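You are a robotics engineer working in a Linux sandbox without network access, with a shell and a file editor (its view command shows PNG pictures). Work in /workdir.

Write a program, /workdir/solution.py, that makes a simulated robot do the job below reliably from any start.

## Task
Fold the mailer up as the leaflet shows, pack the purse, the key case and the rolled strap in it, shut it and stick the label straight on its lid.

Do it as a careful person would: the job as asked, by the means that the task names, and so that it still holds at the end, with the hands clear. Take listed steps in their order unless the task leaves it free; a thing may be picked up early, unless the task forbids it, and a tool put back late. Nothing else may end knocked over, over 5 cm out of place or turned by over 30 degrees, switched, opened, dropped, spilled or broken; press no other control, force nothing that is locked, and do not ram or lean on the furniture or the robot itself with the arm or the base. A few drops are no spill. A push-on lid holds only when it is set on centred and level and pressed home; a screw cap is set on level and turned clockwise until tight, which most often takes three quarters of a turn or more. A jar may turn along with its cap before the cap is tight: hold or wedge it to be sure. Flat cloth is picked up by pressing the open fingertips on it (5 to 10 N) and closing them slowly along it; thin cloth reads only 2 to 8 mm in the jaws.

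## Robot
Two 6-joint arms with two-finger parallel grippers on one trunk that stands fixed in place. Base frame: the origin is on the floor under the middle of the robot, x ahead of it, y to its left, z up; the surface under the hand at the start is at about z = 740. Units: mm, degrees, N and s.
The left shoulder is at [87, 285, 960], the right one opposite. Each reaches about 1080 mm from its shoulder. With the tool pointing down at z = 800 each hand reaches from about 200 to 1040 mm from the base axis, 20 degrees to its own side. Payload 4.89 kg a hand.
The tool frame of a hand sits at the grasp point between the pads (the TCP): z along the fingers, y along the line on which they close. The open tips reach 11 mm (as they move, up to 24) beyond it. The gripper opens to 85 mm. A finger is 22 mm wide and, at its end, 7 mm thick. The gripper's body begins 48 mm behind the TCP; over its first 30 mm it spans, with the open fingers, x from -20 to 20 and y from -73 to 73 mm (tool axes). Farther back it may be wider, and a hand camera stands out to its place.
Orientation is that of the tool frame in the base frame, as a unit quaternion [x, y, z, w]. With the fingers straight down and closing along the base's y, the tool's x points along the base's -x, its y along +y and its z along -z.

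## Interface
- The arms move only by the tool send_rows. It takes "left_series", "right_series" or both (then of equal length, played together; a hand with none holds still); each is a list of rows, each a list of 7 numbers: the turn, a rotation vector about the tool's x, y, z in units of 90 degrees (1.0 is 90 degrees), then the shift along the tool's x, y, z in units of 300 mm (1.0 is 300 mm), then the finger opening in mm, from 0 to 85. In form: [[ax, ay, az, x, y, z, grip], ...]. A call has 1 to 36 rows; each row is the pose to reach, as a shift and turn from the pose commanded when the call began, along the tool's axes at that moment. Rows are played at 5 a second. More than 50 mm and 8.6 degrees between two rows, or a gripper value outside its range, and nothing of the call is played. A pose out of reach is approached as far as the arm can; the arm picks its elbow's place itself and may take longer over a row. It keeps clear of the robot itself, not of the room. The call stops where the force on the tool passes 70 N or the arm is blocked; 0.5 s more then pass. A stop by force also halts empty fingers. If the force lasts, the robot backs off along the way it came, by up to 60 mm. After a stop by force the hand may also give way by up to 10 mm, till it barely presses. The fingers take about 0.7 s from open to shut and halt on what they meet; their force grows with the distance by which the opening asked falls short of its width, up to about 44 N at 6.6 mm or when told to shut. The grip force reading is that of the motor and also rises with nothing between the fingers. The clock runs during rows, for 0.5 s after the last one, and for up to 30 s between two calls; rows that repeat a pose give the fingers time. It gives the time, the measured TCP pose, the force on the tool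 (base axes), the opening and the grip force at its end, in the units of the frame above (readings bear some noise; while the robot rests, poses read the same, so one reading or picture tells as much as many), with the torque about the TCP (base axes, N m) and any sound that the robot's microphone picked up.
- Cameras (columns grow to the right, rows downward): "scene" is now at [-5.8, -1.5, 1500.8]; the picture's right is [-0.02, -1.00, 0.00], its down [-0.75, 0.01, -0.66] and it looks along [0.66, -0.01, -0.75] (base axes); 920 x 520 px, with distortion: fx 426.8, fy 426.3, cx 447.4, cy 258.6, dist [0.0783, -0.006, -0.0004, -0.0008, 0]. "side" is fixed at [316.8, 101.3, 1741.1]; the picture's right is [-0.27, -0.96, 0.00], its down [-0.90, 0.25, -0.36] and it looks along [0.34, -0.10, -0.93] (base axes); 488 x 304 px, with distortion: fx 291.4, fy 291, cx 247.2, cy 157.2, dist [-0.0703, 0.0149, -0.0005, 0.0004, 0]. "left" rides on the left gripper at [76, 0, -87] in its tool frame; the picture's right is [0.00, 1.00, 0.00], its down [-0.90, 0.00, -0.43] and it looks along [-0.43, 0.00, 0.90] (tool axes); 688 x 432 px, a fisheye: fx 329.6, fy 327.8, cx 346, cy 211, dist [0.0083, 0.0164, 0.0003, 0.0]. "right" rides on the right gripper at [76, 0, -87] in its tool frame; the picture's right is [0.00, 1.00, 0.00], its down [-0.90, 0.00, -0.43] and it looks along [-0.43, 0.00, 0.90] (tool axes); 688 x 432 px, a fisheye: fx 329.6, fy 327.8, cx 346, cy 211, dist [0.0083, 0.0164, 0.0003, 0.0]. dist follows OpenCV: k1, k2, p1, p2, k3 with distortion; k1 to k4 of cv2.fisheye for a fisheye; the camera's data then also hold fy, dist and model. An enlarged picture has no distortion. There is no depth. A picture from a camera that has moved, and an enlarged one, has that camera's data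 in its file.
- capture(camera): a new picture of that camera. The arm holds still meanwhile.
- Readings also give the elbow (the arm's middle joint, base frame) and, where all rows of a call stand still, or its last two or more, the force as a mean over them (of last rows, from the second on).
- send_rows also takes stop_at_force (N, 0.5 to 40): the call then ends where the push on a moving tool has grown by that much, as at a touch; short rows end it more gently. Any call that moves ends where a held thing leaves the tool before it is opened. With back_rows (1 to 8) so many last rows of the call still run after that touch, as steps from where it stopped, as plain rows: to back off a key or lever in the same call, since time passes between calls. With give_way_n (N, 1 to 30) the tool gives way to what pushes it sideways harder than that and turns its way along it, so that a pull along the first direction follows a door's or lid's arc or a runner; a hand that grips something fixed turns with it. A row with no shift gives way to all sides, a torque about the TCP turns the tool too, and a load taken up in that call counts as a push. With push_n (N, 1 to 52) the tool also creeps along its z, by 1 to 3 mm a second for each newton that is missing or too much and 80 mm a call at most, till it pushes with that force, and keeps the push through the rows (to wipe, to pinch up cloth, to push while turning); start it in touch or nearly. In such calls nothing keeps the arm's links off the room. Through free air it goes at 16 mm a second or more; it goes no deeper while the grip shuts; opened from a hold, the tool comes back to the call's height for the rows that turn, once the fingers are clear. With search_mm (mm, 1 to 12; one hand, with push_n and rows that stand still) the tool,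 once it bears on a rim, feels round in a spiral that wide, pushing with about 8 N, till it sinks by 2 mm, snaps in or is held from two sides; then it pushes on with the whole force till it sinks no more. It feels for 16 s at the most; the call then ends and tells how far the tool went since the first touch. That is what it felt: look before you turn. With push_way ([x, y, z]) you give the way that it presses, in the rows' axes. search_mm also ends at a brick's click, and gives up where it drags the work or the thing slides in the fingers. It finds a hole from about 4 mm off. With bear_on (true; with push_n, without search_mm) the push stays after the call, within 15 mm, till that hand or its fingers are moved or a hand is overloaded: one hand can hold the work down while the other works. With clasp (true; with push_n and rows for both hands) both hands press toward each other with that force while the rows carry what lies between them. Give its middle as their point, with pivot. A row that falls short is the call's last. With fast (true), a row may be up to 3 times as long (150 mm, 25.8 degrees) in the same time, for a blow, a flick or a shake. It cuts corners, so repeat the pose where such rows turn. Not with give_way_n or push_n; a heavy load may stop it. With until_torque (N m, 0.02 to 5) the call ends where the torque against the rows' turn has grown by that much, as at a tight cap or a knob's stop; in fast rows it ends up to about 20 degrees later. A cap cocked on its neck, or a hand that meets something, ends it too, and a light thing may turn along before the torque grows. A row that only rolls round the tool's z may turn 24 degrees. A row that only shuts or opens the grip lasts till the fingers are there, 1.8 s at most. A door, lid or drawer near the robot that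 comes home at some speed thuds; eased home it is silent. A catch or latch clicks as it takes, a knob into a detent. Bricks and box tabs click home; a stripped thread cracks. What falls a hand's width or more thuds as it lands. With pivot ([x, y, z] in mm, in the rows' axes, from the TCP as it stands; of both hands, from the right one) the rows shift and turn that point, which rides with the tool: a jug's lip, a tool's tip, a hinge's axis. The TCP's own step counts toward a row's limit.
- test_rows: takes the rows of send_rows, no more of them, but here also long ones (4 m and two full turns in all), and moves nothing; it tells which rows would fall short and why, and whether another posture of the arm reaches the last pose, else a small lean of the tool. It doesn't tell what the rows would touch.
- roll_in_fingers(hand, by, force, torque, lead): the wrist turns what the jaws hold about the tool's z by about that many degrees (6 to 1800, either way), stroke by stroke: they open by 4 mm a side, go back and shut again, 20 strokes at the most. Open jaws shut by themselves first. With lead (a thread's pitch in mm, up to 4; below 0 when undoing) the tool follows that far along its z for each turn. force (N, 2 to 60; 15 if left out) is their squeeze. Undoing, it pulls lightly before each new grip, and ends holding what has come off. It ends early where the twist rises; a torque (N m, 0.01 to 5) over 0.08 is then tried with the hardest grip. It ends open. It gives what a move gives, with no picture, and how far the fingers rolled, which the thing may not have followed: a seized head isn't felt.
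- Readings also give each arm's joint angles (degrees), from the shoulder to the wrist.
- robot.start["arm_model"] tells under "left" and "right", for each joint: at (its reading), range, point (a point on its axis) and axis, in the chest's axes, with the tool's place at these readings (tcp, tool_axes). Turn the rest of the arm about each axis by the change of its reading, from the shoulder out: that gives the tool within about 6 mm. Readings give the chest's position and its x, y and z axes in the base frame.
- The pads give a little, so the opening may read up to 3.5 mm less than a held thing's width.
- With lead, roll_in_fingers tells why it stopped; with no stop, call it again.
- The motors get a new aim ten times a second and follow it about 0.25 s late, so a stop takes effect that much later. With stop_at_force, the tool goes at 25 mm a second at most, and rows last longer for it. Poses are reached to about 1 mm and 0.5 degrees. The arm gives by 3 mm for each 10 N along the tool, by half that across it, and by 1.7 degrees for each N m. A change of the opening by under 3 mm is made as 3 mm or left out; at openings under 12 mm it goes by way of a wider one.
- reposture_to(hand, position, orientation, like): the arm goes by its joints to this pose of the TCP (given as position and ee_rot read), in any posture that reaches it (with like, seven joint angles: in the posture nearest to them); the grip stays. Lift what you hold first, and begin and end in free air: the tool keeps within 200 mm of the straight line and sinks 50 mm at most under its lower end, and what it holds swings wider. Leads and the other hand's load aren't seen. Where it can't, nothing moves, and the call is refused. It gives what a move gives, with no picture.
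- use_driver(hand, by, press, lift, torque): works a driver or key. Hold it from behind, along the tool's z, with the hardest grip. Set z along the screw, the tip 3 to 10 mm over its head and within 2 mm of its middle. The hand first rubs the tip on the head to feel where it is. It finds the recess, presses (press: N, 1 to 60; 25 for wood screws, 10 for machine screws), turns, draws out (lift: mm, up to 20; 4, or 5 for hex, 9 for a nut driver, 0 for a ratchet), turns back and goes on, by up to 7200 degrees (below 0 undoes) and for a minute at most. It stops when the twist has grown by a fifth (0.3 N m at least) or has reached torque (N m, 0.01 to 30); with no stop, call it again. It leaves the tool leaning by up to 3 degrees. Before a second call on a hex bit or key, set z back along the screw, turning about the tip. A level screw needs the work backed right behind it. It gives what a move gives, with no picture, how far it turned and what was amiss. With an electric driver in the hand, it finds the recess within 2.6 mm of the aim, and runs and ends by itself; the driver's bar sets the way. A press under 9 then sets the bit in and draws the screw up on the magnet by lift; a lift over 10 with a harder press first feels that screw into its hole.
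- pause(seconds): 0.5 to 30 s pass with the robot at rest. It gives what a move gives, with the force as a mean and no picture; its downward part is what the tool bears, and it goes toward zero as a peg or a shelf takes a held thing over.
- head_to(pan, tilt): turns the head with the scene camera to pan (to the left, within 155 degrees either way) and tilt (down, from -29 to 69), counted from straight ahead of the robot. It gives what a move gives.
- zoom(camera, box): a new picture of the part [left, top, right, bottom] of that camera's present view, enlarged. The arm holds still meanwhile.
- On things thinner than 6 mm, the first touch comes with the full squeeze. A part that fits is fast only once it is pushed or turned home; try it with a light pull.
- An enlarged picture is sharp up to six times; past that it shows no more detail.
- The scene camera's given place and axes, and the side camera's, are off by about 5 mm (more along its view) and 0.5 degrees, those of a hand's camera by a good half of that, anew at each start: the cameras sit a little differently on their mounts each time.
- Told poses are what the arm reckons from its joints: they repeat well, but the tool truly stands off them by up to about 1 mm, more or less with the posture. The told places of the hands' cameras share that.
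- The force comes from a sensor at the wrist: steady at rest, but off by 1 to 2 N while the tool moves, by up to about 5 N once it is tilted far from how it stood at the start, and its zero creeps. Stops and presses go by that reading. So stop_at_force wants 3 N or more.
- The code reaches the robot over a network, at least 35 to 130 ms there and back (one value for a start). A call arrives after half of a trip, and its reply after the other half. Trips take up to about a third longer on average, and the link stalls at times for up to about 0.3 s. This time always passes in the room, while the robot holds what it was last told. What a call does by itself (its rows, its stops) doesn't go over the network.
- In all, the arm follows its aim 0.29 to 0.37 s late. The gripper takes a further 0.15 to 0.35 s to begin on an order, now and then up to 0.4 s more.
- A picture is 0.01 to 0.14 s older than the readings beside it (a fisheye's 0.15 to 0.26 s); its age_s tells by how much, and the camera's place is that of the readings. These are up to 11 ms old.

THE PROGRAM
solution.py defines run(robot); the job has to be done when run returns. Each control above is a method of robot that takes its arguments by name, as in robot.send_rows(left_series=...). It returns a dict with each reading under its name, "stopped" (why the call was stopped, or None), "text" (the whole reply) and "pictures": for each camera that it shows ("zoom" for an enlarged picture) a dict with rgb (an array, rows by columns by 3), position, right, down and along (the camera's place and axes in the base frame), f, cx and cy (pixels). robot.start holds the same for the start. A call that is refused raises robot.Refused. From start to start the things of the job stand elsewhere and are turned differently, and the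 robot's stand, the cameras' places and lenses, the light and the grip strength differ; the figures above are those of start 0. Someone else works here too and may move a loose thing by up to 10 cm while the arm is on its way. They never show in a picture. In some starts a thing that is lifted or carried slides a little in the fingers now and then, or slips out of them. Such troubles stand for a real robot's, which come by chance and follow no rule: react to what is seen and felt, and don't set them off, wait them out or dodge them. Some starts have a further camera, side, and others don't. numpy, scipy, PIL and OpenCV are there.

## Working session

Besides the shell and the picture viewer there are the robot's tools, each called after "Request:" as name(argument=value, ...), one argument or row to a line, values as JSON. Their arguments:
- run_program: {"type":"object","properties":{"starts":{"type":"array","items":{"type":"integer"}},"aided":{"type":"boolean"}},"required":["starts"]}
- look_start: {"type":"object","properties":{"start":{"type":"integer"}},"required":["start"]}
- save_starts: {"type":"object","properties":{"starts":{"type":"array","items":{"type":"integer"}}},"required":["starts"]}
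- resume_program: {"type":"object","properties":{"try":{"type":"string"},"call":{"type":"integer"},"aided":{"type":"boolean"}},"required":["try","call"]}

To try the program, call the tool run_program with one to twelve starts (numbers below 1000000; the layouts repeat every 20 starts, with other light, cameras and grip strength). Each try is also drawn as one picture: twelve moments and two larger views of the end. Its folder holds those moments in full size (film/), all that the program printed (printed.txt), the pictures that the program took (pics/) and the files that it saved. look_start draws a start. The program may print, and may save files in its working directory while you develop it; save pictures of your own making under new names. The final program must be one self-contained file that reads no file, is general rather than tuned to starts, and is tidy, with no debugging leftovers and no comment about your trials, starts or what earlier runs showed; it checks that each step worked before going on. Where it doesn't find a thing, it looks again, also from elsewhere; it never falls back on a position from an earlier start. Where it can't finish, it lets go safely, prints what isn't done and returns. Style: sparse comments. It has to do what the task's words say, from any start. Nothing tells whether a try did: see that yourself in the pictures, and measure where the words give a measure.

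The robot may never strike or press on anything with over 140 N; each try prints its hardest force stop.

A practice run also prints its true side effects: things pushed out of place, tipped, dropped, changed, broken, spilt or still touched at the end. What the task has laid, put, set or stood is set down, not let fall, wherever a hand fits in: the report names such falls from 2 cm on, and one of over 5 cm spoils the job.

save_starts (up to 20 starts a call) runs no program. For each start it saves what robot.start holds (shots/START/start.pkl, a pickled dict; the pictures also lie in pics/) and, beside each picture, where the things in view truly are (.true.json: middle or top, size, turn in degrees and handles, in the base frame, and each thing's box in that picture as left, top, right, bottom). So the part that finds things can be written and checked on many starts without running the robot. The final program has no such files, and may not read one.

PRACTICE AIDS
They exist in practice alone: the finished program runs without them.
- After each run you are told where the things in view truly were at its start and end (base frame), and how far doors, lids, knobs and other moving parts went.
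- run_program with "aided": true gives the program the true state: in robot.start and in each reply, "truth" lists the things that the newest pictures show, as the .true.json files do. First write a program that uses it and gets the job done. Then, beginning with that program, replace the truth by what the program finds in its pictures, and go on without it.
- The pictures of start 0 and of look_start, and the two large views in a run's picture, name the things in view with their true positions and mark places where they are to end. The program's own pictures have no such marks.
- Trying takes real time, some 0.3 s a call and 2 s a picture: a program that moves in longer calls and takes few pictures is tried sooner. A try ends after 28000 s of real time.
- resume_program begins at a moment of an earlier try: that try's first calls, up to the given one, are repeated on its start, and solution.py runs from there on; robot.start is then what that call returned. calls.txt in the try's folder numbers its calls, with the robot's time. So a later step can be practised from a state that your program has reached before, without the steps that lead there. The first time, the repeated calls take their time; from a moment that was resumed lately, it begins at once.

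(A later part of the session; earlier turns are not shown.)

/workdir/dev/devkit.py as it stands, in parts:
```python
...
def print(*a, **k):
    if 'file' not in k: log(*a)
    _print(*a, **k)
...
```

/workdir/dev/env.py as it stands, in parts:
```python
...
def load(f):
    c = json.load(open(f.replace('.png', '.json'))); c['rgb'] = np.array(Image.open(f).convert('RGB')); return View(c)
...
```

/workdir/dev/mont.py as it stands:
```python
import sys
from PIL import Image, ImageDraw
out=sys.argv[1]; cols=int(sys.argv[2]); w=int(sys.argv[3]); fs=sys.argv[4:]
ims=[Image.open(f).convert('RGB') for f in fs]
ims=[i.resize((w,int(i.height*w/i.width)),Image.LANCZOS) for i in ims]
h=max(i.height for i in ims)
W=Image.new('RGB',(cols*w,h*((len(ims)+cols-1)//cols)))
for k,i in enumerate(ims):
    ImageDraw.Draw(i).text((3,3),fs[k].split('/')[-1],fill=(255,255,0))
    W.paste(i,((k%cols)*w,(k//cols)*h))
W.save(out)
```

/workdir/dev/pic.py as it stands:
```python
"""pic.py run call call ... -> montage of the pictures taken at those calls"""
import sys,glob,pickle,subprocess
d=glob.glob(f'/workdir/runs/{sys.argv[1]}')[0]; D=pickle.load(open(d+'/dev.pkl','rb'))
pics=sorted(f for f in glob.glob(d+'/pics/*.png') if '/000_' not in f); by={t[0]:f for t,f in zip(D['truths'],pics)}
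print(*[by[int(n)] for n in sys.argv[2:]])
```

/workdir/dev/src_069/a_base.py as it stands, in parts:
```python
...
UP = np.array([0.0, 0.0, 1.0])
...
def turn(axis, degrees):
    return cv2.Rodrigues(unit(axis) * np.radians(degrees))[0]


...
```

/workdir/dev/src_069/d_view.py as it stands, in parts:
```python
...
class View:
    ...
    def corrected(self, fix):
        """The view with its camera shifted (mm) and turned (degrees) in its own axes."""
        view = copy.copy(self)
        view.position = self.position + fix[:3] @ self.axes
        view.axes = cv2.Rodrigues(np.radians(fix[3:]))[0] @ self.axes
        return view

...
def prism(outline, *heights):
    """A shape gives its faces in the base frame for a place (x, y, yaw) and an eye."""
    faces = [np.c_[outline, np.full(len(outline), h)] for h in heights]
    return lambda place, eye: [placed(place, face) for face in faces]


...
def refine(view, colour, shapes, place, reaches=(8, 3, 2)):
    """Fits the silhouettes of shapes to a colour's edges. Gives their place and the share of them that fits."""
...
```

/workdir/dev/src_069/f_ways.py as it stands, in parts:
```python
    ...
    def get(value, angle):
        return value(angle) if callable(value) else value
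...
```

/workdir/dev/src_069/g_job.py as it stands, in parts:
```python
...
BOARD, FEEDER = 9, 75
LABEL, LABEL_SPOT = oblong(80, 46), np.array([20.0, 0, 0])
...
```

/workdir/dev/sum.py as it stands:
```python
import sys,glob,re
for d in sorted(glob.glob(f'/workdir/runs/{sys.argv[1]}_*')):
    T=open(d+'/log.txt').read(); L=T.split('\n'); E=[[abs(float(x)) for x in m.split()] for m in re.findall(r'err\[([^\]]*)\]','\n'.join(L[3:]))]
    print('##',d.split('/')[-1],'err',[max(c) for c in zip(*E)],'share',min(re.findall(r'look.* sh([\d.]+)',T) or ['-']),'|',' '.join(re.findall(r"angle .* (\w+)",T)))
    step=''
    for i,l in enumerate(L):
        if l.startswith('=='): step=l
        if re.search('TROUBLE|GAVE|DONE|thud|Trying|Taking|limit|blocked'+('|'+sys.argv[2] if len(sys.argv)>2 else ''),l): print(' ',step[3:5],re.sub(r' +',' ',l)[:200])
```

Request:
run_program(
  starts=[1002,2006,3007,4009,5010,6011],
  aided=true,
)

```text
start 1002: the program ran to its end; ended at 617 s after 252 calls; force stops 0; side effects: none; picture: runs/070_start1002/film.png
truly, at the start (base frame, mm): mailer middle [637.0, -108.0, 741.0], turned -124.0 degrees; purse middle [776.0, 301.0, 758.0], turned 106.0 degrees; mailer inside top [641.0, -111.0, 743.0], turned -124.0 degrees; key case middle [693.0, 287.0, 758.0], turned 95.0 degrees; rolled strap middle [609.0, 272.0, 759.0], turned -80.0 degrees; label middle [649.0, -373.0, 815.0], turned -119.0 degrees; order board middle [693.0, 287.0, 744.0], turned 100.0 degrees; mailer right back ear middle [640.0, -247.0, 741.0], turned to 0.0 degrees (shut 90.0, open 0.0); mailer right wall top middle [552.0, -234.0, 741.0], turned to 0.0 degrees (shut 90.0, open 0.0); mailer right outer wall middle [569.0, -209.0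, 741.0], turned to -0.0 degrees (shut 90.0, open 0.0); mailer right inner wall middle [535.0, -259.0, 741.0], turned to 0.0 degrees (shut 90.0, open 0.0); label feeder middle [702.0, -402.0, 777.0], turned -119.0 degrees; mailer right lid wing middle [714.0, -284.0, 741.0], turned to 0.0 degrees (shut 90.0, open 0.0); mailer back wall middle [705.0, -154.0, 741.0], turned to -0.0 degrees (shut 90.0, open 0.0); mailer right front ear middle [507.0, -157.0, 741.0], turned to -0.0 degrees (shut 90.0, open 0.0); mailer lid middle [771.0, -199.0, 741.0], turned to -0.0 degrees (shut 90.0, open 0.0)
truly, at the end (base frame, mm): mailer middle [549.0, 6.0, 741.0], turned -91.0 degrees; purse middle [539.0, 48.0, 752.0], turned 179.0 degrees; mailer inside top [553.0, 6.0, 743.0], turned -91.0 degrees; key case middle [584.0, 5.0, 752.0], turned 90.0 degrees; rolled strap middle [540.0, -28.0, 753.0], turned -78.0 degrees; label middle [551.0, -13.0, 796.0], turned -90.0 degrees; label feeder middle [702.0, -402.0, 777.0], turned -119.0 degrees; order board middle [693.0, 287.0, 744.0], turned 100.0 degrees; mailer left wall top middle [550.0, 96.0, 796.0], turned to 93.4 degrees (shut 90.0, open 0.0); mailer right wall top middle [549.0, -84.0, 796.0], turned to 93.1 degrees (shut 90.0, open 0.0); mailer left outer wall middle [550.0, 100.0, 769.0], turned to 89.5 degrees (shut 90.0, open 0.0); flannel middle [846.0, 495.0, 761.0], its own corners [[867.0, 484.0, 741.0], [771.0, 517.0, 741.0], [902.0, 422.0, 769.0], [976.0, 438.0, 745.0]], 25% lying open; mailer left front ear middle [520.0, 97.0, 768.0], turned to 89.5 degrees (shut 90.0, open 0.0); mailer left inner wall middle [550.0, 93.0, 769.0], turned to 85.9 degrees (shut 90.0, open 0.0); mailer left back ear middle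 [580.0, 96.0, 767.0], turned to 89.5 degrees (shut 90.0, open 0.0); mailer left lid wing middle [551.0, 87.0, 774.0], turned to 94.7 degrees (shut 90.0, open 0.0)
truly, parts that move: mailer right back ear turns from 90 (shut) to 0 (open) degrees: 0 at the start, -33.2 to 90 on the way, 89.5 at the end; mailer right wall top turns from 90 (shut) to 0 (open) degrees: 0 at the start, 0 to 94.7 on the way, 93.1 at the end; mailer right outer wall turns from 90 (shut) to 0 (open) degrees: -0 at the start, -0 to 90.4 on the way, 89.5 at the end; mailer right inner wall turns from 90 (shut) to 0 (open) degrees: 0 at the start, 0 to 109.6 on the way, 86.1 at the end; mailer right lid wing turns from 90 (shut) to 0 (open) degrees: 0 at the start, 0 to 165.1 on the way, 95.5 at the end; mailer back wall turns from 90 (shut) to 0 (open) degrees: -0 at the start, -0 to 149.4 on the way, 91 at the end; mailer right front ear turns from 90 (shut) to 0 (open) degrees: -0 at the start, -21.5 to 90 on the way, 89.5 at the end; mailer lid turns from 90 (shut) to 0 (open) degrees: -0 at the start, -4 to 91.5 on the way, 91.5 at the end

start 2006: the program ran to its end; ended at 638 s after 273 calls; force stops 0; side effects: none; picture: runs/070_start2006/film.png
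truly, at the start (base frame, mm): mailer middle [594.0, 2.0, 741.0], turned -100.0 degrees; purse middle [576.0, 299.0, 758.0], turned -83.0 degrees; mailer inside top [598.0, 2.0, 743.0], turned -100.0 degrees; key case middle [661.0, 301.0, 758.0], turned -94.0 degrees; rolled strap middle [746.0, 303.0, 759.0], turned 91.0 degrees; label middle [705.0, -266.0, 815.0], turned -110.0 degrees; label feeder middle [762.0, -286.0, 777.0], turned -110.0 degrees; mailer right back ear middle [654.0, -123.0, 741.0], turned to 0.0 degrees (shut 90.0, open 0.0); mailer right lid wing middle [737.0, -125.0, 741.0], turned to 0.0 degrees (shut 90.0, open 0.0); mailer right inner wall middle [563.0, -177.0, 741.0], turned to 0.0 degrees (shut 90.0, open 0.0); mailer right wall top middle [569.0, -147.0, 741.0], turned to 0.0 degrees (shut 90.0, open 0.0); mailer right outer wall middle [574.0, -117.0, 741.0], turned to -0.0 degrees (shut 90.0, open 0.0); mailer lid middle [753.0, -25.0, 741.0], turned to -0.0 degrees (shut 90.0, open 0.0); mailer back wall middle [674.0, -11.0, 741.0], turned to -0.0 degrees (shut 90.0, open 0.0); order board middle [661.0, 301.0, 744.0], turned -89.0 degrees; mailer right front ear middle [496.0, -96.0, 741.0], turned to -0.0 degrees (shut 90.0, open 0.0)
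truly, at the end (base frame, mm): mailer middle [545.0, 6.0, 741.0], turned -90.0 degrees; purse middle [531.0, 46.0, 752.0], turned -1.0 degrees; mailer inside top [549.0, 6.0, 743.0], turned -90.0 degrees; key case middle [578.0, 6.0, 752.0], turned -92.0 degrees; rolled strap middle [533.0, -30.0, 753.0], turned 90.0 degrees; label middle [545.0, -14.0, 796.0], turned -91.0 degrees; order board middle [661.0, 301.0, 744.0], turned -89.0 degrees; label feeder middle [762.0, -286.0, 777.0], turned -110.0 degrees; mailer left wall top middle [545.0, 96.0, 796.0], turned to 93.3 degrees (shut 90.0, open 0.0); mailer right wall top middle [545.0, -84.0, 796.0], turned to 91.3 degrees (shut 90.0, open 0.0); mailer left outer wall middle [545.0, 100.0, 769.0], turned to 89.5 degrees (shut 90.0, open 0.0); mailer left front ear middle [514.0, 96.0, 768.0], turned to 89.5 degrees (shut 90.0, open 0.0); mailer left inner wall middle [545.0, 92.0, 769.0], turned to 86.0 degrees (shut 90.0, open 0.0); mailer left back ear middle [575.0, 96.0, 767.0], turned to 89.5 degrees (shut 90.0, open 0.0); mailer left lid wing middle [545.0, 87.0, 774.0], turned to 94.2 degrees (shut 90.0, open 0.0)
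truly, parts that move: mailer right back ear turns from 90 (shut) to 0 (open) degrees: 0 at the start, -27.8 to 90 on the way, 89.5 at the end; mailer right lid wing turns from 90 (shut) to 0 (open) degrees: 0 at the start, 0 to 161.5 on the way, 93.3 at the end; mailer right inner wall turns from 90 (shut) to 0 (open) degrees: 0 at the start, 0 to 110.8 on the way, 87.9 at the end; mailer right wall top turns from 90 (shut) to 0 (open) degrees: 0 at the start, 0 to 93 on the way, 91.3 at the end; mailer right outer wall turns from 90 (shut) to 0 (open) degrees: -0 at the start, -0 to 90.4 on the way, 89.5 at the end; mailer lid turns from 90 (shut) to 0 (open) degrees: -0 at the start, -4.1 to 91.5 on the way, 91.5 at the end; mailer back wall turns from 90 (shut) to 0 (open) degrees: -0 at the start, -0 to 147.9 on the way, 91 at the end; mailer right front ear turns from 90 (shut) to 0 (open) degrees: -0 at the start, -23.3 to 89.9 on the way, 89.5 at the end
Trying to roll in the right side: the tabs haven't clicked home

start 3007: the program ran to its end; ended at 616 s after 256 calls; force stops 0; side effects: none; picture: runs/070_start3007/film.png
truly, at the start (base frame, mm): mailer middle [651.0, 22.0, 741.0], turned -88.0 degrees; purse middle [669.0, 380.0, 758.0], turned -87.0 degrees; mailer inside top [655.0, 22.0, 743.0], turned -88.0 degrees; key case middle [754.0, 376.0, 758.0], turned -98.0 degrees; rolled strap middle [839.0, 372.0, 759.0], turned 87.0 degrees; label middle [688.0, -280.0, 815.0], turned -76.0 degrees; mailer right front ear middle [575.0, -93.0, 741.0], turned to -0.0 degrees (shut 90.0, open 0.0); mailer front wall middle [570.0, 20.0, 741.0], turned to 0.0 degrees (shut 90.0, open 0.0); mailer right outer wall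 middle [655.0, -99.0, 741.0], turned to -0.0 degrees (shut 90.0, open 0.0); mailer right wall top middle [656.0, -129.0, 741.0], turned to 0.0 degrees (shut 90.0, open 0.0); mailer right inner wall middle [657.0, -160.0, 741.0], turned to 0.0 degrees (shut 90.0, open 0.0); mailer left inner wall middle [646.0, 204.0, 741.0], turned to 0.0 degrees (shut 90.0, open 0.0); order board middle [754.0, 376.0, 744.0], turned -93.0 degrees; mailer right back ear middle [735.0, -89.0, 741.0], turned to 0.0 degrees (shut 90.0, open 0.0); mailer left wall top middle [647.0, 174.0, 741.0], turned to 0.0 degrees (shut 90.0, open 0.0); mailer back wall middle [733.0, 25.0, 741.0], turned to -0.0 degrees (shut 90.0, open 0.0)
truly, at the end (base frame, mm): mailer middle [553.0, 9.0, 741.0], turned -89.0 degrees; purse middle [540.0, 50.0, 752.0], turned 1.0 degrees; mailer inside top [557.0, 9.0, 743.0], turned -89.0 degrees; key case middle [588.0, 10.0, 752.0], turned -89.0 degrees; rolled strap middle [535.0, -25.0, 753.0], turned 88.0 degrees; label middle [555.0, -11.0, 796.0], turned -88.0 degrees; label feeder middle [746.0, -265.0, 777.0], turned -76.0 degrees; order board middle [754.0, 376.0, 744.0], turned -93.0 degrees; mailer left wall top middle [550.0, 99.0, 796.0], turned to 93.2 degrees (shut 90.0, open 0.0); mailer right wall top middle [555.0, -81.0, 796.0], turned to 91.0 degrees (shut 90.0, open 0.0); mailer left outer wall middle [550.0, 102.0, 769.0], turned to 89.5 degrees (shut 90.0, open 0.0); mailer left front ear middle [520.0, 98.0, 768.0], turned to 89.5 degrees (shut 90.0, open 0.0); mailer left back ear middle [580.0, 100.0, 767.0], turned to 89.5 degrees (shut 90.0, open 0.0); mailer left inner wall middle [551.0, 95.0, 769.0], turned to 86.0 degrees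 (shut 90.0, open 0.0); mailer left lid wing middle [551.0, 89.0, 774.0], turned to 95.2 degrees (shut 90.0, open 0.0)
truly, parts that move: mailer right front ear turns from 90 (shut) to 0 (open) degrees: -0 at the start, -20.7 to 90 on the way, 89.5 at the end; mailer front wall turns from 90 (shut) to 0 (open) degrees: 0 at the start, 0 to 143.7 on the way, 89.4 at the end; mailer right outer wall turns from 90 (shut) to 0 (open) degrees: -0 at the start, -0 to 90.4 on the way, 89.5 at the end; mailer right wall top turns from 90 (shut) to 0 (open) degrees: 0 at the start, 0 to 92.7 on the way, 91 at the end; mailer right inner wall turns from 90 (shut) to 0 (open) degrees: 0 at the start, 0 to 110.1 on the way, 88.2 at the end; mailer left inner wall turns from 90 (shut) to 0 (open) degrees: 0 at the start, 0 to 107.8 on the way, 86 at the end; mailer right back ear turns from 90 (shut) to 0 (open) degrees: 0 at the start, -30.9 to 90 on the way, 89.5 at the end; mailer left wall top turns from 90 (shut) to 0 (open) degrees: 0 at the start, -0.6 to 94.6 on the way, 93.2 at the end

start 4009: the program ran to its end; ended at 654 s after 278 calls; force stops 0; side effects: none; picture: runs/070_start4009/film.png
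truly, at the start (base frame, mm): mailer middle [579.0, 62.0, 741.0], turned -82.0 degrees; purse middle [606.0, 460.0, 758.0], turned -103.0 degrees; mailer inside top [583.0, 63.0, 743.0], turned -82.0 degrees; key case middle [687.0, 433.0, 758.0], turned -114.0 degrees; rolled strap middle [768.0, 406.0, 759.0], turned 71.0 degrees; label middle [588.0, -226.0, 815.0], turned -96.0 degrees; mailer right wall top middle [601.0, -88.0, 741.0], turned to 0.0 degrees (shut 90.0, open 0.0); mailer right inner wall middle [605.0, -118.0, 741.0], turned to 0.0 degrees (shut 90.0, open 0.0); mailer right front ear middle [516.0, -62.0, 741.0], turned to -0.0 degrees (shut 90.0, open 0.0); mailer right outer wall middle [596.0, -57.0, 741.0], turned to -0.0 degrees (shut 90.0, open 0.0); label feeder middle [648.0, -233.0, 777.0], turned -96.0 degrees; mailer right back ear middle [675.0, -39.0, 741.0], turned to 0.0 degrees (shut 90.0, open 0.0); mailer front wall middle [499.0, 51.0, 741.0], turned to 0.0 degrees (shut 90.0, open 0.0); mailer left inner wall middle [553.0, 243.0, 741.0], turned to 0.0 degrees (shut 90.0, open 0.0); mailer back wall middle [660.0, 74.0, 741.0], turned to -0.0 degrees (shut 90.0, open 0.0); order board middle [687.0, 433.0, 744.0], turned -109.0 degrees
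truly, at the end (base frame, mm): mailer middle [501.0, 26.0, 741.0], turned -89.0 degrees; purse middle [490.0, 67.0, 752.0], turned -179.0 degrees; mailer inside top [505.0, 26.0, 743.0], turned -89.0 degrees; key case middle [536.0, 28.0, 752.0], turned -89.0 degrees; rolled strap middle [490.0, -10.0, 753.0], turned 72.0 degrees; label middle [503.0, 6.0, 796.0], turned -89.0 degrees; order board middle [687.0, 433.0, 744.0], turned -109.0 degrees; label feeder middle [648.0, -233.0, 777.0], turned -96.0 degrees; mailer left wall top middle [500.0, 116.0, 796.0], turned to 93.4 degrees (shut 90.0, open 0.0); mailer left outer wall middle [500.0, 119.0, 769.0], turned to 89.5 degrees (shut 90.0, open 0.0); mailer left back ear middle [530.0, 116.0, 767.0], turned to 89.5 degrees (shut 90.0, open 0.0); mailer left inner wall middle [500.0, 112.0, 769.0], turned to 85.8 degrees (shut 90.0, open 0.0); mailer left lid wing middle [500.0, 107.0, 774.0], turned to 93.3 degrees (shut 90.0, open 0.0); mailer left front ear middle [469.0, 116.0, 768.0], turned to 89.5 degrees (shut 90.0, open 0.0)
truly, parts that move: mailer right wall top turns from 90 (shut) to 0 (open) degrees: 0 at the start, 0 to 94.8 on the way, 93.2 at the end; mailer right inner wall turns from 90 (shut) to 0 (open) degrees: 0 at the start, -0.1 to 110.1 on the way, 86.1 at the end; mailer right front ear turns from 90 (shut) to 0 (open) degrees: -0 at the start, -24.7 to 90 on the way, 89.5 at the end; mailer right outer wall turns from 90 (shut) to 0 (open) degrees: -0 at the start, -0 to 90.4 on the way, 89.5 at the end; mailer right back ear turns from 90 (shut) to 0 (open) degrees: 0 at the start, -27.8 to 90 on the way, 89.5 at the end; mailer front wall turns from 90 (shut) to 0 (open) degrees: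 0 at the start, 0 to 145.1 on the way, 89.4 at the end; mailer left inner wall turns from 90 (shut) to 0 (open) degrees: 0 at the start, 0 to 109.9 on the way, 85.8 at the end; mailer back wall turns from 90 (shut) to 0 (open) degrees: -0 at the start, -0 to 148.1 on the way, 91 at the end
Trying to lay the label on the lid: the label isn't in the fingers

start 5010: the program ran to its end; ended at 658 s after 332 calls; force stops 0; side effects: none; picture: runs/070_start5010/film.png
truly, at the start (base frame, mm): mailer middle [632.0, 38.0, 741.0], turned -85.0 degrees; purse middle [753.0, 323.0, 758.0], turned 80.0 degrees; mailer inside top [636.0, 39.0, 743.0], turned -85.0 degrees; key case middle [671.0, 346.0, 758.0], turned 69.0 degrees; rolled strap middle [589.0, 370.0, 759.0], turned -106.0 degrees; label middle [674.0, -359.0, 815.0], turned -79.0 degrees; mailer right inner wall middle [649.0, -143.0, 741.0], turned to 0.0 degrees (shut 90.0, open 0.0); order board middle [671.0, 346.0, 744.0], turned 74.0 degrees; mailer right wall top middle [646.0, -113.0, 741.0], turned to 0.0 degrees (shut 90.0, open 0.0); mailer left inner wall middle [615.0, 219.0, 741.0], turned to 0.0 degrees (shut 90.0, open 0.0); mailer right outer wall middle [643.0, -82.0, 741.0], turned to -0.0 degrees (shut 90.0, open 0.0); mailer right front ear middle [563.0, -82.0, 741.0], turned to -0.0 degrees (shut 90.0, open 0.0); mailer left wall top middle [617.0, 189.0, 741.0], turned to 0.0 degrees (shut 90.0, open 0.0); mailer right back ear middle [722.0, -67.0, 741.0], turned to 0.0 degrees (shut 90.0, open 0.0); mailer left front ear middle [541.0, 144.0, 741.0], turned to -0.0 degrees (shut 90.0, open 0.0); mailer left outer wall middle [620.0, 159.0, 741.0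], turned to -0.0 degrees (shut 90.0, open 0.0)
truly, at the end (base frame, mm): mailer middle [551.0, 12.0, 741.0], turned -91.0 degrees; purse middle [540.0, 52.0, 752.0], turned -1.0 degrees; mailer inside top [555.0, 12.0, 743.0], turned -91.0 degrees; key case middle [558.0, 11.0, 764.0], turned 93.0 degrees; rolled strap middle [584.0, 375.0, 759.0], turned -103.0 degrees; label middle [674.0, -359.0, 815.0], turned -79.0 degrees; order board middle [672.0, 347.0, 744.0], turned 74.0 degrees; label feeder middle [733.0, -347.0, 777.0], turned -79.0 degrees; mailer left lid wing middle [607.0, 113.0, 850.0], turned to 0.4 degrees (shut 90.0, open 0.0); mailer right lid wing middle [604.0, -91.0, 850.0], turned to 0.1 degrees (shut 90.0, open 0.0); mailer left wall top middle [552.0, 102.0, 796.0], turned to 93.2 degrees (shut 90.0, open 0.0); mailer left outer wall middle [552.0, 106.0, 769.0], turned to 89.5 degrees (shut 90.0, open 0.0); mailer right wall top middle [549.0, -78.0, 796.0], turned to 91.3 degrees (shut 90.0, open 0.0); mailer tuck flap middle [606.0, 11.0, 925.0], turned to 0.1 degrees (shut 90.0, open 0.0); mailer left front ear middle [522.0, 103.0, 767.0], turned to 89.5 degrees (shut 90.0, open 0.0); mailer left inner wall middle [552.0, 98.0, 769.0], turned to 86.0 degrees (shut 90.0, open 0.0)
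truly, parts that move: mailer right inner wall turns from 90 (shut) to 0 (open) degrees: 0 at the start, -0.1 to 103.7 on the way, 88 at the end; mailer right wall top turns from 90 (shut) to 0 (open) degrees: 0 at the start, 0 to 92 on the way, 91.3 at the end; mailer left inner wall turns from 90 (shut) to 0 (open) degrees: 0 at the start, 0 to 111.2 on the way, 86 at the end; mailer right outer wall turns from 90 (shut) to 0 (open) degrees: -0 at the start, -0 to 90.4 on the way, 89.5 at the end; mailer right front ear turns from 90 (shut) to 0 (open) degrees: -0 at the start, -23.8 to 90 on the way, 89.5 at the end; mailer left wall top turns from 90 (shut) to 0 (open) degrees: 0 at the start, -0.7 to 94.6 on the way, 93.2 at the end; mailer right back ear turns from 90 (shut) to 0 (open) degrees: 0 at the start, -32.4 to 90 on the way, 89.5 at the end; mailer left front ear turns from 90 (shut) to 0 (open) degrees: -0 at the start, -23.8 to 92.8 on the way, 89.5 at the end
Trying to pack the key case: the key case doesn't lie in the box
Trying to pack the key case: the key case sits askew in the fingers
Trying to pack the rolled strap: the rolled strap sits askew in the fingers
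Trying to pack the rolled strap: the rolled strap sits askew in the fingers
Trying to pack the rolled strap: the rolled strap sits askew in the fingers
Trying to pack the rolled strap: the rolled strap sits askew in the fingers
Trying to pack the rolled strap: the rolled strap sits askew in the fingers
Trying to pack the rolled strap: the rolled strap sits askew in the fingers

start 6011: the program ran to its end; ended at 661 s after 269 calls; force stops 0; side effects: none; picture: runs/070_start6011/film.png
truly, at the start (base frame, mm): mailer middle [639.0, 181.0, 741.0], turned -127.0 degrees; purse middle [747.0, 443.0, 758.0], turned 96.0 degrees; mailer inside top [642.0, 179.0, 743.0], turned -127.0 degrees; key case middle [662.0, 443.0, 758.0], turned 85.0 degrees; rolled strap middle [577.0, 444.0, 759.0], turned -90.0 degrees; label middle [596.0, -219.0, 815.0], turned -103.0 degrees; mailer right inner wall middle [530.0, 35.0, 741.0], turned to 0.0 degrees (shut 90.0, open 0.0); mailer right wall top middle [548.0, 59.0, 741.0], turned to 0.0 degrees (shut 90.0, open 0.0); mailer right back ear middle [635.0, 42.0, 741.0], turned to 0.0 degrees (shut 90.0, open 0.0); mailer right outer wall middle [566.0, 84.0, 741.0], turned to -0.0 degrees (shut 90.0, open 0.0); mailer right lid wing middle [708.0, 2.0, 741.0], turned to 0.0 degrees (shut 90.0, open 0.0); mailer right front ear middle [506.0, 138.0, 741.0], turned to -0.0 degrees (shut 90.0, open 0.0); order board middle [662.0, 443.0, 744.0], turned 90.0 degrees; label feeder middle [655.0, -232.0, 777.0], turned -103.0 degrees; mailer back wall middle [704.0, 132.0, 741.0], turned to -0.0 degrees (shut 90.0, open 0.0); mailer lid middle [768.0, 84.0, 741.0], turned to -0.0 degrees (shut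 90.0, open 0.0)
truly, at the end (base frame, mm): mailer middle [549.0, 35.0, 741.0], turned -91.0 degrees; purse middle [538.0, 74.0, 752.0], turned 179.0 degrees; mailer inside top [553.0, 35.0, 743.0], turned -91.0 degrees; key case middle [583.0, 34.0, 752.0], turned 89.0 degrees; rolled strap middle [534.0, 1.0, 753.0], turned -90.0 degrees; label middle [551.0, 15.0, 796.0], turned -91.0 degrees; order board middle [662.0, 443.0, 744.0], turned 90.0 degrees; label feeder middle [655.0, -232.0, 777.0], turned -103.0 degrees; mailer left wall top middle [550.0, 126.0, 796.0], turned to 92.9 degrees (shut 90.0, open 0.0); mailer left outer wall middle [550.0, 129.0, 769.0], turned to 89.5 degrees (shut 90.0, open 0.0); mailer left front ear middle [519.0, 126.0, 768.0], turned to 89.5 degrees (shut 90.0, open 0.0); mailer left inner wall middle [550.0, 122.0, 769.0], turned to 86.4 degrees (shut 90.0, open 0.0); mailer left lid wing middle [550.0, 115.0, 774.0], turned to 95.3 degrees (shut 90.0, open 0.0); mailer left back ear middle [580.0, 125.0, 767.0], turned to 89.5 degrees (shut 90.0, open 0.0)
truly, parts that move: mailer right inner wall turns from 90 (shut) to 0 (open) degrees: 0 at the start, 0 to 106.9 on the way, 92.1 at the end; mailer right wall top turns from 90 (shut) to 0 (open) degrees: 0 at the start, 0 to 87.3 on the way, 87.1 at the end; mailer right back ear turns from 90 (shut) to 0 (open) degrees: 0 at the start, -28 to 90 on the way, 89.5 at the end; mailer right outer wall turns from 90 (shut) to 0 (open) degrees: -0 at the start, -0.1 to 90.4 on the way, 89.5 at the end; mailer right lid wing turns from 90 (shut) to 0 (open) degrees: 0 at the start, 0 to 162.6 on the way, 94.3 at the end; mailer right front ear turns from 90 (shut) to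 0 (open) degrees: -0 at the start, -22.5 to 90 on the way, 89.5 at the end; mailer back wall turns from 90 (shut) to 0 (open) degrees: -0 at the start, -0 to 148.2 on the way, 91 at the end; mailer lid turns from 90 (shut) to 0 (open) degrees: -0 at the start, -4.1 to 91.5 on the way, 91.5 at the end
Trying to lay the label on the lid: the label isn't in the fingers
```

```bash
cd /workdir; python3 dev/sum.py 070; sed -n '/== 14/,$p' runs/070_start5010/log.txt | cut -c1-170 | head -50; for s in 4009 6011; do sed -n '/== 21/,$p' runs/070_start$s/log.txt | cut -c1-150; done
```

```text
## 070_start1002 err [1.2, 2.2, 0.7] share 0.56 | 86 84 86 82 86 42 94 96 87
  22 DONE 616.5
## 070_start2006 err [1.8, 1.7, 0.6] share 0.53 | 86 84 86 86 84 42 96 96 90
  11 Trying to roll in the right side: the tabs haven't clicked home
  22 DONE 637.3
## 070_start3007 err [1.3, 2.1, 0.7] share 0.53 | 86 84 86 84 86 42 94 98 90
  22 DONE 614.5
## 070_start4009 err [1.5, 2.4, 0.7] share 0.36 | 86 84 84 82 86 42 96 96 90
  21 Trying to lay the label on the lid: the label isn't in the fingers
  22 DONE 652.5
## 070_start5010 err [0.8, 1.9, 0.7] share 0.54 | 86 84 84 82 86
  15 Trying to pack the key case: the key case doesn't lie in the box
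  15 Trying to pack the key case: the key case sits askew in the fingers
  16 Trying to pack the rolled strap: the rolled strap sits askew in the fingers
  16 Trying to pack the rolled strap: the rolled strap sits askew in the fingers
  16 Trying to pack the rolled strap: the rolled strap sits askew in the fingers
  16 Trying to pack the rolled strap: the rolled strap sits askew in the fingers
  16 Trying to pack the rolled strap: the rolled strap sits askew in the fingers
  16 Trying to pack the rolled strap: the rolled strap sits askew in the fingers
  16 GAVE UP
## 070_start6011 err [1.3, 2.5, 0.6] share 0.56 | 86 84 84 84 84 42 96 96 90
  21 Trying to lay the label on the lid: the label isn't in the fingers
  22 DONE 659.9
== 14 pack the purse call 130 t344
  sight#133 purse rest9 [-315.8  198.4  -10.5] sh0.93 true [-315.3  199.    18.   169.9    0. ] from [-316.3  202. ]
  sight#138 purse rest84 [-26.1 -19.   80.5] sh0.33 true [-26.9 -15.7  89.   89.9   1. ] from [-26.6 -14. ]
    #139 > stopped in row 5 (left hand): the force on the tool changed by as much as was asked; the c
  sight#141 purse rest3 [-38.3  -9.9 -89.5] sh0.64 true [-37.8 -10.7  12.   89.9   0. ] from [-38. -14.]
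  look#143 pack [554.9   7.3 -89.9] err[-0.3  0.9  0.1] sh0.76 b~90  | fw=90 lbe=90 lfe=90 liw=86 low=90 lwt=93
== 15 pack the key case call 143 t373
  sight#146 key case rest9 [-338.9  117.4  -20.9] sh0.84 true [-338.4  116.9   18.   158.9    0. ] from [-340.4  117.9]
  sight#151 key case rest83 [ -1.8 -12.4   0.1] sh0.51 true [ -0.7 -13.9  93.  179.9   0. ] from [ -0. -14.]
    #152 > stopped in row 4 (left hand): the force on the tool changed by as much as was asked; the c
  sight#154 key case rest3 [-3.9 45.7 -7. ] sh0.39 true [  0.4  32.1  22.  179.9  19. ] from [-0. 33.]
Trying to pack the key case: the key case doesn't lie in the box
  look#163 find_all [555.    7.3 -89.9] err[-0.3  1.   0.1] sh0.77 b~90  | lfe=90 liw=86 low=90 lwt=93 rwt=91
    #169 > stopped in row 3 (left hand): the force on the tool changed by as much as was asked; the c
  look#176 find_all [549.2   6.9 -89.4] err[ 0.1  1.2 -0.4] sh0.76 b~90  | lbe=90 lfe=90 low=90 lwt=93 rwt=91
  sight#183 key case rest3 [-2.2 35.7 -2.1] sh0.44 true [  0.3  35.8  20.  178.4  33. ] from [-0.7 38.8]
  sight#188 key case rest83 [-15.1  11.8  -2.5] sh0.52 true [   0.7  -14.2  100.  -179.6   32. ] from [ -0. -14.]
Trying to pack the key case: the key case sits askew in the fingers
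    #190 > stopped in row 1 (left hand): the force on the tool changed by as much as was asked; the c
  look#198 find_all [552.3  10.5 -90.9] err[-0.5  1.3  0.1] sh0.75 b~90  | lfe=90 liw=86 low=90 lwt=93 rwt=91
  look#203 pack [552.2  10.5 -90.9] err[-0.5  1.2  0.1] sh0.77 b~90  | lfe=90 liw=86 low=90 lwt=93 rwt=91
== 16 pack the rolled strap call 203 t455
  sight#206 rolled strap rest9 [-359.9   33.5  -69.5] sh0.91 true [-360.1   31.3   19.   -15.1    0. ] from [-366.2   38.2]
  sight#211 rolled strap rest84 [ 24.1 -11.7 -43.3] sh0.61 true [ 24.7 -15.9  95.  -15.1   0. ] from [ 24.5 -14. ]
    #212 > stopped in row 4 (left hand): the force on the tool changed by as much as was asked; the c
Trying to pack the rolled strap: the rolled strap sits askew in the fingers
    #214 > stopped in row 1 (left hand): the force on the tool changed by as much as was asked; the c
  look#223 find_all [552.3  11.1 -90.9] err[-0.1  1.3  0.1] sh0.78 b~90  | lfe=90 liw=86 low=90 lwt=93 rwt=91
  sight#229 rolled strap rest9 [-359.7   31.1  -93.8] sh0.95 true [-359.4   29.2   19.   -12.1    0. ] from [-365.5   34.1]
  sight#234 rolled strap rest84 [ 24.4 -12.3 -72.9] sh0.69 true [ 24.3 -15.9  94.  -12.1   0. ] from [ 24.5 -14. ]
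    #235 > stopped in row 4 (left hand): the force on the tool changed by as much as was asked; the c
Trying to pack the rolled strap: the rolled strap sits askew in the fingers
    #237 > stopped in row 1 (left hand): the force on the tool changed by as much as was asked; the c
  look#246 find_all [552.3  11.3 -90.9] err[-0.3  1.3  0.1] sh0.76 b~90  | lfe=90 liw=86 low=90 lwt=93 rwt=91
  sight#252 rolled strap rest9 [-360.5   28.6  -79.2] sh0.89 true [-360.2   26.9   19.   -12.1    0. ] from [-365.3   29.8]
  sight#257 rolled strap rest84 [ 24.7 -12.4 -86.7] sh0.55 true [ 24.5 -15.9  93.  -12.1   0. ] from [ 24.5 -14. ]
    #258 > stopped in row 4 (left hand): the force on the tool changed by as much as was asked; the c
Trying to pack the rolled strap: the rolled strap sits askew in the fingers
    #260 > stopped in row 1 (left hand): the force on the tool changed by as much as was asked; the c
  look#269 find_all [552.2  11.4 -90.9] err[-0.4  1.2  0.1] sh0.78 b~90  | lfe=90 liw=86 low=90 lwt=93 rwt=91
  sight#275 rolled strap rest9 [-361.9   26.3  -74.9] sh0.93 true [-362.    23.9   19.   -12.1    0. ] from [-365.1   29.9]
  sight#280 rolled strap rest84 [ 24.8 -15.1 -70.5] sh0.60 true [ 24.7 -15.8  94.  -12.1   0. ] from [ 24.5 -14. ]
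    #281 > stopped in row 4 (left hand): the force on the tool changed by as much as was asked; the c
Trying to pack the rolled strap: the rolled strap sits askew in the fingers
    #283 > stopped in row 1 (left hand): the force on the tool changed by as much as was asked; the c
  look#291 find_all [552.3  11.7 -91. ] err[0.3 1.3 0. ] sh0.77 b~90  | lfe=90 liw=86 low=90 lwt=93 rwt=91
  sight#297 rolled strap rest9 [-362.    28.   -76.5] sh0.95 true [-361.8   25.7   19.   -12.     0. ] from [-364.9   29.6]
  sight#302 rolled strap rest84 [ 24.1 -15.5 -54.3] sh0.55 true [ 24.  -16.9  93.  -12.    0. ] from [ 24.5 -14. ]
    #303 > stopped in row 4 (left hand): the force on the tool changed by as much as was asked; the c
Trying to pack the rolled strap: the rolled strap sits askew in the fingers
== 21 lay the label on the lid call 212 t544
  look#215 lay_label [502.2  25.7 -89.1] err[ 0.3  1.2 -0.1] sh0.64  | lbe=90 lfe=90 liw=86 llw=93 low=90 lwt=93
  label#225 left [ 15.1 -26.3] 16.1 sh0.06 true [253.   84.   76.   -6.9   1. ]
Trying to lay the label on the lid: the label isn't in the fingers
  look#232 find_all [502.   26.1 -89.2] err[-0.1  1.  -0.2] sh0.65  | lbe=90 lfe=90 liw=86 llw=93 low=90 lwt=93
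  look#237 lay_label [502.   26.1 -89.1] err[-0.1  1.  -0.1] sh0.63  | lbe=90 lfe=90 liw=86 llw=93 low=90 lwt=93
  label#247 left [ 1.3 -0.8] -0.4 sh0.88 true [20.1  1.7 80.  -0.9 33. ]
== 22 rub the label down call 255 t610
  look#277 smooth_label [502.3  25.9 -89.2] err[ 0.1  1.3 -0.2] sh0.65  | lbe=90 lfe=90 liw=86 llw=93 low=90 lwt=93
  label#278 scene [-0.5  2.1] 0.2 sh1.00 true [19.9  0.4 56.   0.2  3. ]
DONE 652.5
== 21 lay the label on the lid call 203 t548
  look#206 lay_label [549.3  34.9 -90.8] err[0.1 1.3 0.2] sh0.77  | lbe=90 lfe=90 liw=86 llw=95 low=90 lwt=93
  label#216 left [ 12.9 -27.3] 15.6 sh0.08 true [253.2  50.3  75.  -12.2   0. ]
Trying to lay the label on the lid: the label isn't in the fingers
  look#223 find_all [549.4  34.9 -90.8] err[0.1 1.4 0.2] sh0.76  | lbe=90 lfe=90 liw=86 llw=95 low=90 lwt=93
  look#228 lay_label [549.4  35.  -90.8] err[-0.   1.4  0.2] sh0.78  | lbe=90 lfe=90 liw=86 llw=95 low=90 lwt=93
  label#238 left [-0.2 -1.4] -0.5 sh0.74 true [20.   1.9 80.  -0.2 33. ]
== 22 rub the label down call 246 t614
  look#268 smooth_label [549.8  35.  -90.9] err[-0.   0.8  0.1] sh0.79  | lbe=90 lfe=90 liw=86 llw=95 low=90 lwt=93
  label#269 scene [0.2 2.7] 0.2 sh1.00 true [20.   1.5 56.  -0.1  3. ]
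DONE 659.9
```

```bash
cd /workdir && for s in 4009 6011 3007; do echo $s; grep -E "take_label" runs/070_start$s/moves.txt | cut -c1-100; done; python3 dev/mont.py pics/m.png 4 360 $(python3 dev/pic.py 070_start4009 217 225 239 247) $(python3 dev/pic.py 070_start6011 208 216 230 238)
```

```text
4009
#218 t554 take_label:1204 R[ -1. -21. 159.]F[1.4 1.2 1.7]w30.4
#220 t556 take_label:1213 R[ -1. -10.  70.]F[1.8 2.  2. ]w30.4
#221 t558 take_label:1214 R[-1. -5. 88.]F[1.6 2.8 1.4]w9.6
#222 t560 take_label:1215 R[-1. -6. 91.]F[1.7 3.  1.7]w0.0
#223 t562 take_label:1216 R[ -1. -10. 131.]F[1.1 2.4 1.1]w0.0
#240 t582 take_label:1204 R[ -0. -20. 161.]F[1.  1.4 1.7]w30.7
#242 t584 take_label:1213 R[-0. -9. 72.]F[1.3 2.3 1.7]w30.7
#243 t587 take_label:1214 R[-0. -4. 90.]F[1.4 3.  0.8]w9.6
#244 t588 take_label:1215 R[-0. -4. 93.]F[1.9 2.6 0.9]w0.5
#245 t590 take_label:1216 R[ -0. -10. 133.]F[1.7 3.1 1.2]w0.5
6011
#209 t558 take_label:1204 R[  1. -21. 159.]F[ 0.2 -1.7  0.6]w30.4
#211 t560 take_label:1213 R[  1. -10.  71.]F[ 0.3 -2.9  0.8]w30.4
#212 t562 take_label:1214 R[ 1. -6. 88.]F[ 0.5 -3.1  0. ]w10.0
#213 t564 take_label:1215 R[ 1. -7. 92.]F[ 0.6 -2.3  2.6]w0.0
#214 t566 take_label:1216 R[  1. -11. 131.]F[ 0.2 -2.6 -0.3]w0.0
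#231 t586 take_label:1204 R[ -1. -19. 160.]F[ 0.2 -2.   1.1]w30.4
#233 t588 take_label:1213 R[-1. -8. 72.]F[ 0.5 -3.1  0.9]w30.4
#234 t591 take_label:1214 R[-1. -4. 89.]F[ 0.7 -3.2  0. ]w9.6
#235 t592 take_label:1215 R[-1. -4. 93.]F[ 0.5 -2.9  0.3]w0.4
#236 t594 take_label:1216 R[ -1.  -9. 133.]F[ 0.8 -2.6  0.2]w0.4
3007
#216 t543 take_label:1204 R[  1. -22. 157.]F[-1.1 -0.1  0.6]w30.8
#218 t545 take_label:1213 R[  0. -12.  69.]F[-1.1 -0.2  0.4]w30.8
#219 t548 take_label:1214 R[-0. -8. 86.]F[-1.4  0.1  0.2]w9.7
#220 t549 take_label:1215 R[ 0. -7. 90.]F[-1.1  0.1 -0.2]w0.4
#221 t551 take_label:1216 R[  0. -13. 129.]F[-1.  -0.2 -0.4]w0.4
```

View /workdir/pics/m.png

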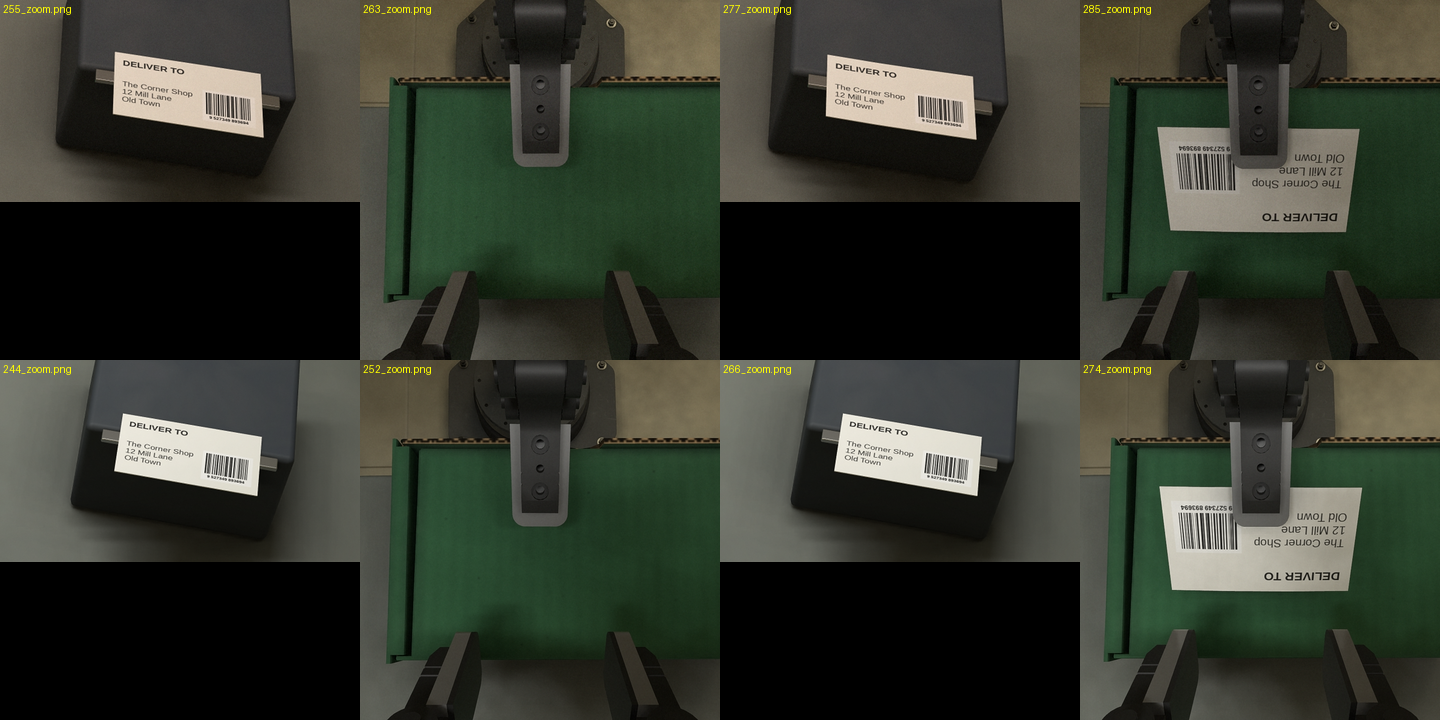

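```bash
cd /workdir && cat dev/pic.py; sed -n 1,40p dev/env.py | cut -c1-200; sed -n '217,223p' runs/070_start4009/calls.txt | cut -c1-250
```

```text
"""pic.py run call call ... -> montage of the pictures taken at those calls"""
import sys,glob,pickle,subprocess
d=glob.glob(f'/workdir/runs/{sys.argv[1]}')[0]; D=pickle.load(open(d+'/dev.pkl','rb'))
pics=sorted(f for f in glob.glob(d+'/pics/*.png') if '/000_' not in f); by={t[0]:f for t,f in zip(D['truths'],pics)}
print(*[by[int(n)] for n in sys.argv[2:]])
import glob, json, pickle
from PIL import Image
for _f in sorted(glob.glob('/workdir/src/*.py')): exec(compile(open(_f).read(), _f, 'exec'))
np.set_printoptions(precision=1, suppress=True, linewidth=200)
def load(f):
    c = json.load(open(f.replace('.png', '.json'))); c['rgb'] = np.array(Image.open(f).convert('RGB')); return View(c)
def things(k):
    T = {}
    for f in glob.glob(f'/workdir/shots/{k}/pics/*.true.json'):
        for t in json.load(open(f))['things']: T[t['name']] = t
    return T
def sheet(images, cols, out='/workdir/pics/m.png'):
    h = max(i.shape[0] for i in images); w = max(i.shape[1] for i in images)
    S = np.zeros((h * -(-len(images) // cols), w * cols, 3), np.uint8)
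    for n, i in enumerate(images):
        if i.ndim == 2: i = np.dstack([i] * 3)
        S[n // cols * h:n // cols * h + i.shape[0], n % cols * w:n % cols * w + i.shape[1]] = np.clip(i, 0, 255)
    Image.fromarray(S).save(out)
def overlay(v,faces,col=None):
    im=v.rgb.copy() if col is None else np.dstack([v.likeness(col)*255]*3).astype(np.uint8)
    for f in faces:
        for q in v.project(f):
            if abs(q).max()<5000: cv2.circle(im,(int(round(q[0])),int(round(q[1]))),1,(255,0,255),-1)
    return im
LAY=json.load(open('/workdir/dev/layouts.json'))
def calibrated(d,k):
    e=Eyes.__new__(Eyes); e.fix={c:np.zeros(6) for c in ('scene',*HANDS)}; e.tint={c:np.zeros(2) for c in e.fix}
    m=LAY[str(k%20)]['T']['mailer']; place=np.array([*m['centre'][:2],m['yaw']])
    looks=list(zip(['scene','left','left','right','right'],[load(f) for f in sorted(glob.glob(d+'/pics/*zoom.png'))[:5]]))
    for c,v in looks: e.balance(c,v,*place[:2])
    ok=e.calibrate(looks,place+[-16,9,.7]); return e,ok,place,looks
def run_looks(d):
    D=pickle.load(open(f'/workdir/runs/{d}/dev.pkl','rb')); pics=sorted(f for f in glob.glob(f'/workdir/runs/{d}/pics/*.png') if '/000_' not in f)
    for L in D['looks']: L['file']=pics[L['npic']-1] if L['npic']<=len(pics) else None
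    return D['looks']
def look_view(L):
    v=load(L['file']); v.tint=np.float32(L['tint']['scene']); return v.corrected(L['fix']['scene'])
TN={'front wall':'front','back wall':'back','lid':'lid','tuck flap':'tuck',**{f'{s} {a}':f'{s} {b}' for s in('left','right') for a,b in [('front ear',)*2,('back ear',)*2,('outer wall','outer'),('wall 
def true_folds(L): return {**L['folds'],**{TN[n[7:]]:t['now'] for n,t in L['truth'].items() if 'now' in t and n[7:] in TN}}
def true_place(L): m=L['truth']['mailer']; return np.array([*m['centre'][:2],m['yaw']])
217 550.7 s zoom
218 553.7 s send_rows
219 553.9 s test_rows
220 555.9 s send_rows
221 558.2 s send_rows
222 559.7 s send_rows
223 561.6 s send_rows
```

```bash
cd /workdir && cat > dev/lab.py <<'E'
exec(open('/workdir/dev/env.py').read())
import sys, re
for d in sys.argv[1:]:
    D=pickle.load(open(f'/workdir/runs/{d}/dev.pkl','rb')); pics=sorted(f for f in glob.glob(f'/workdir/runs/{d}/pics/*.png') if '/000_' not in f)
    L=D['looks'][-1]; calls=[int(m)-1 for m in re.findall(r'#(\d+) t\d+ take_label:\d+ R\[[^\]]* 1[56]\d\.\]',open(f'/workdir/runs/{d}/moves.txt').read())]
    for (n,k,c,T),f in zip(D['truths'],pics):
        if n in calls:
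            v=load(f); v=v.corrected(L['fix']['scene']); t=T['label']; true=np.array([*t['centre'][:2],t['yaw']])
            p,sh=refine(v,'white',[prism(LABEL,FEEDER)],true)
            print(d,n,'err',(turn(UP,true[2]).T@np.r_[p[:2]-true[:2],0])[:2],round(p[2]-true[2],1),round(sh,2),t['centre'],t.get('size'),t.get('tilt'))
E
python3 dev/lab.py $(cd runs; ls -d 070_start{1002,2006,3007,4009,6011} 063_start{3004,4005} 061_* ) 2>&1 | cut -c1-150; for d in runs/070_start{1002,2006} runs/063_start{3004,4005} runs/061_*; do echo $d $(grep take_label $d/moves.txt | sed -n '2p;4p' | sed 's/.*R\(\[[^]]*\]\).*\(w.*\)/\1\2/'); done
```

```text
061_start1 223 err [-0.5  2.1] 0.6 1.0 [788.0, -222.0, 815.0] [80.0, 46.0, 0.0] 0
061_start12 212 err [0.6 2.8] 0.5 1.0 [510.0, -365.0, 815.0] [80.0, 46.0, 0.0] 0
061_start16 214 err [-0.5  2.2] -0.2 1.0 [593.0, -388.0, 815.0] [80.0, 46.0, 0.0] 0
061_start8 207 err [0.  1.2] 0.5 1.0 [773.0, -428.0, 815.0] [80.0, 46.0, 0.0] 0
063_start3004 254 err [-0.2  1. ] 0.2 1.0 [576.0, -242.0, 815.0] [80.0, 46.0, 0.0] 0
063_start4005 226 err [0.1 2.3] 0.6 1.0 [607.0, -271.0, 815.0] [80.0, 46.0, 0.0] 0
070_start1002 213 err [-0.8  1.9] 0.4 1.0 [649.0, -373.0, 815.0] [80.0, 46.0, 0.0] 0
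070_start2006 234 err [0.4 0.6] 0.1 1.0 [705.0, -266.0, 815.0] [80.0, 46.0, 0.0] 0
070_start3007 215 err [1.4 0.4] 0.2 1.0 [688.0, -280.0, 815.0] [80.0, 46.0, 0.0] 0
070_start4009 217 err [0.2 3.3] -0.2 1.0 [588.0, -226.0, 815.0] [80.0, 46.0, 0.0] 0
070_start4009 239 err [0.5 3.1] -0.0 1.0 [590.0, -226.0, 816.0] [80.0, 46.0, 0.0] 1
070_start6011 208 err [-0.2  1.7] 0.1 1.0 [596.0, -219.0, 815.0] [80.0, 46.0, 0.0] 0
070_start6011 230 err [-0.2  1.7] 0.1 1.0 [596.0, -219.0, 815.0] [80.0, 46.0, 0.0] 0
runs/070_start1002 [ 1. -10. 70.]w30.0 [ 1. -5. 90.]w0.4
runs/070_start2006 [ 1. -9. 71.]w30.4 [ 1. -6. 91.]w0.4
runs/063_start3004 [-1. -9. 73.]w30.5 [-1. -5. 93.]w0.3
runs/063_start4005 [ 2. -8. 71.]w30.4 [ 1. -4. 92.]w0.4
runs/061_start1 [ 3. -10. 67.]w30.4 [ 3. -6. 88.]w0.4
runs/061_start12 [ 2. -11. 69.]w30.8 [ 2. -7. 90.]w0.4
runs/061_start16 [ 4. -11. 69.]w30.4 [ 4. -8. 89.]w0.3
runs/061_start8 [ 1. -11. 67.]w30.5 [ 2. -7. 88.]w0.3
```

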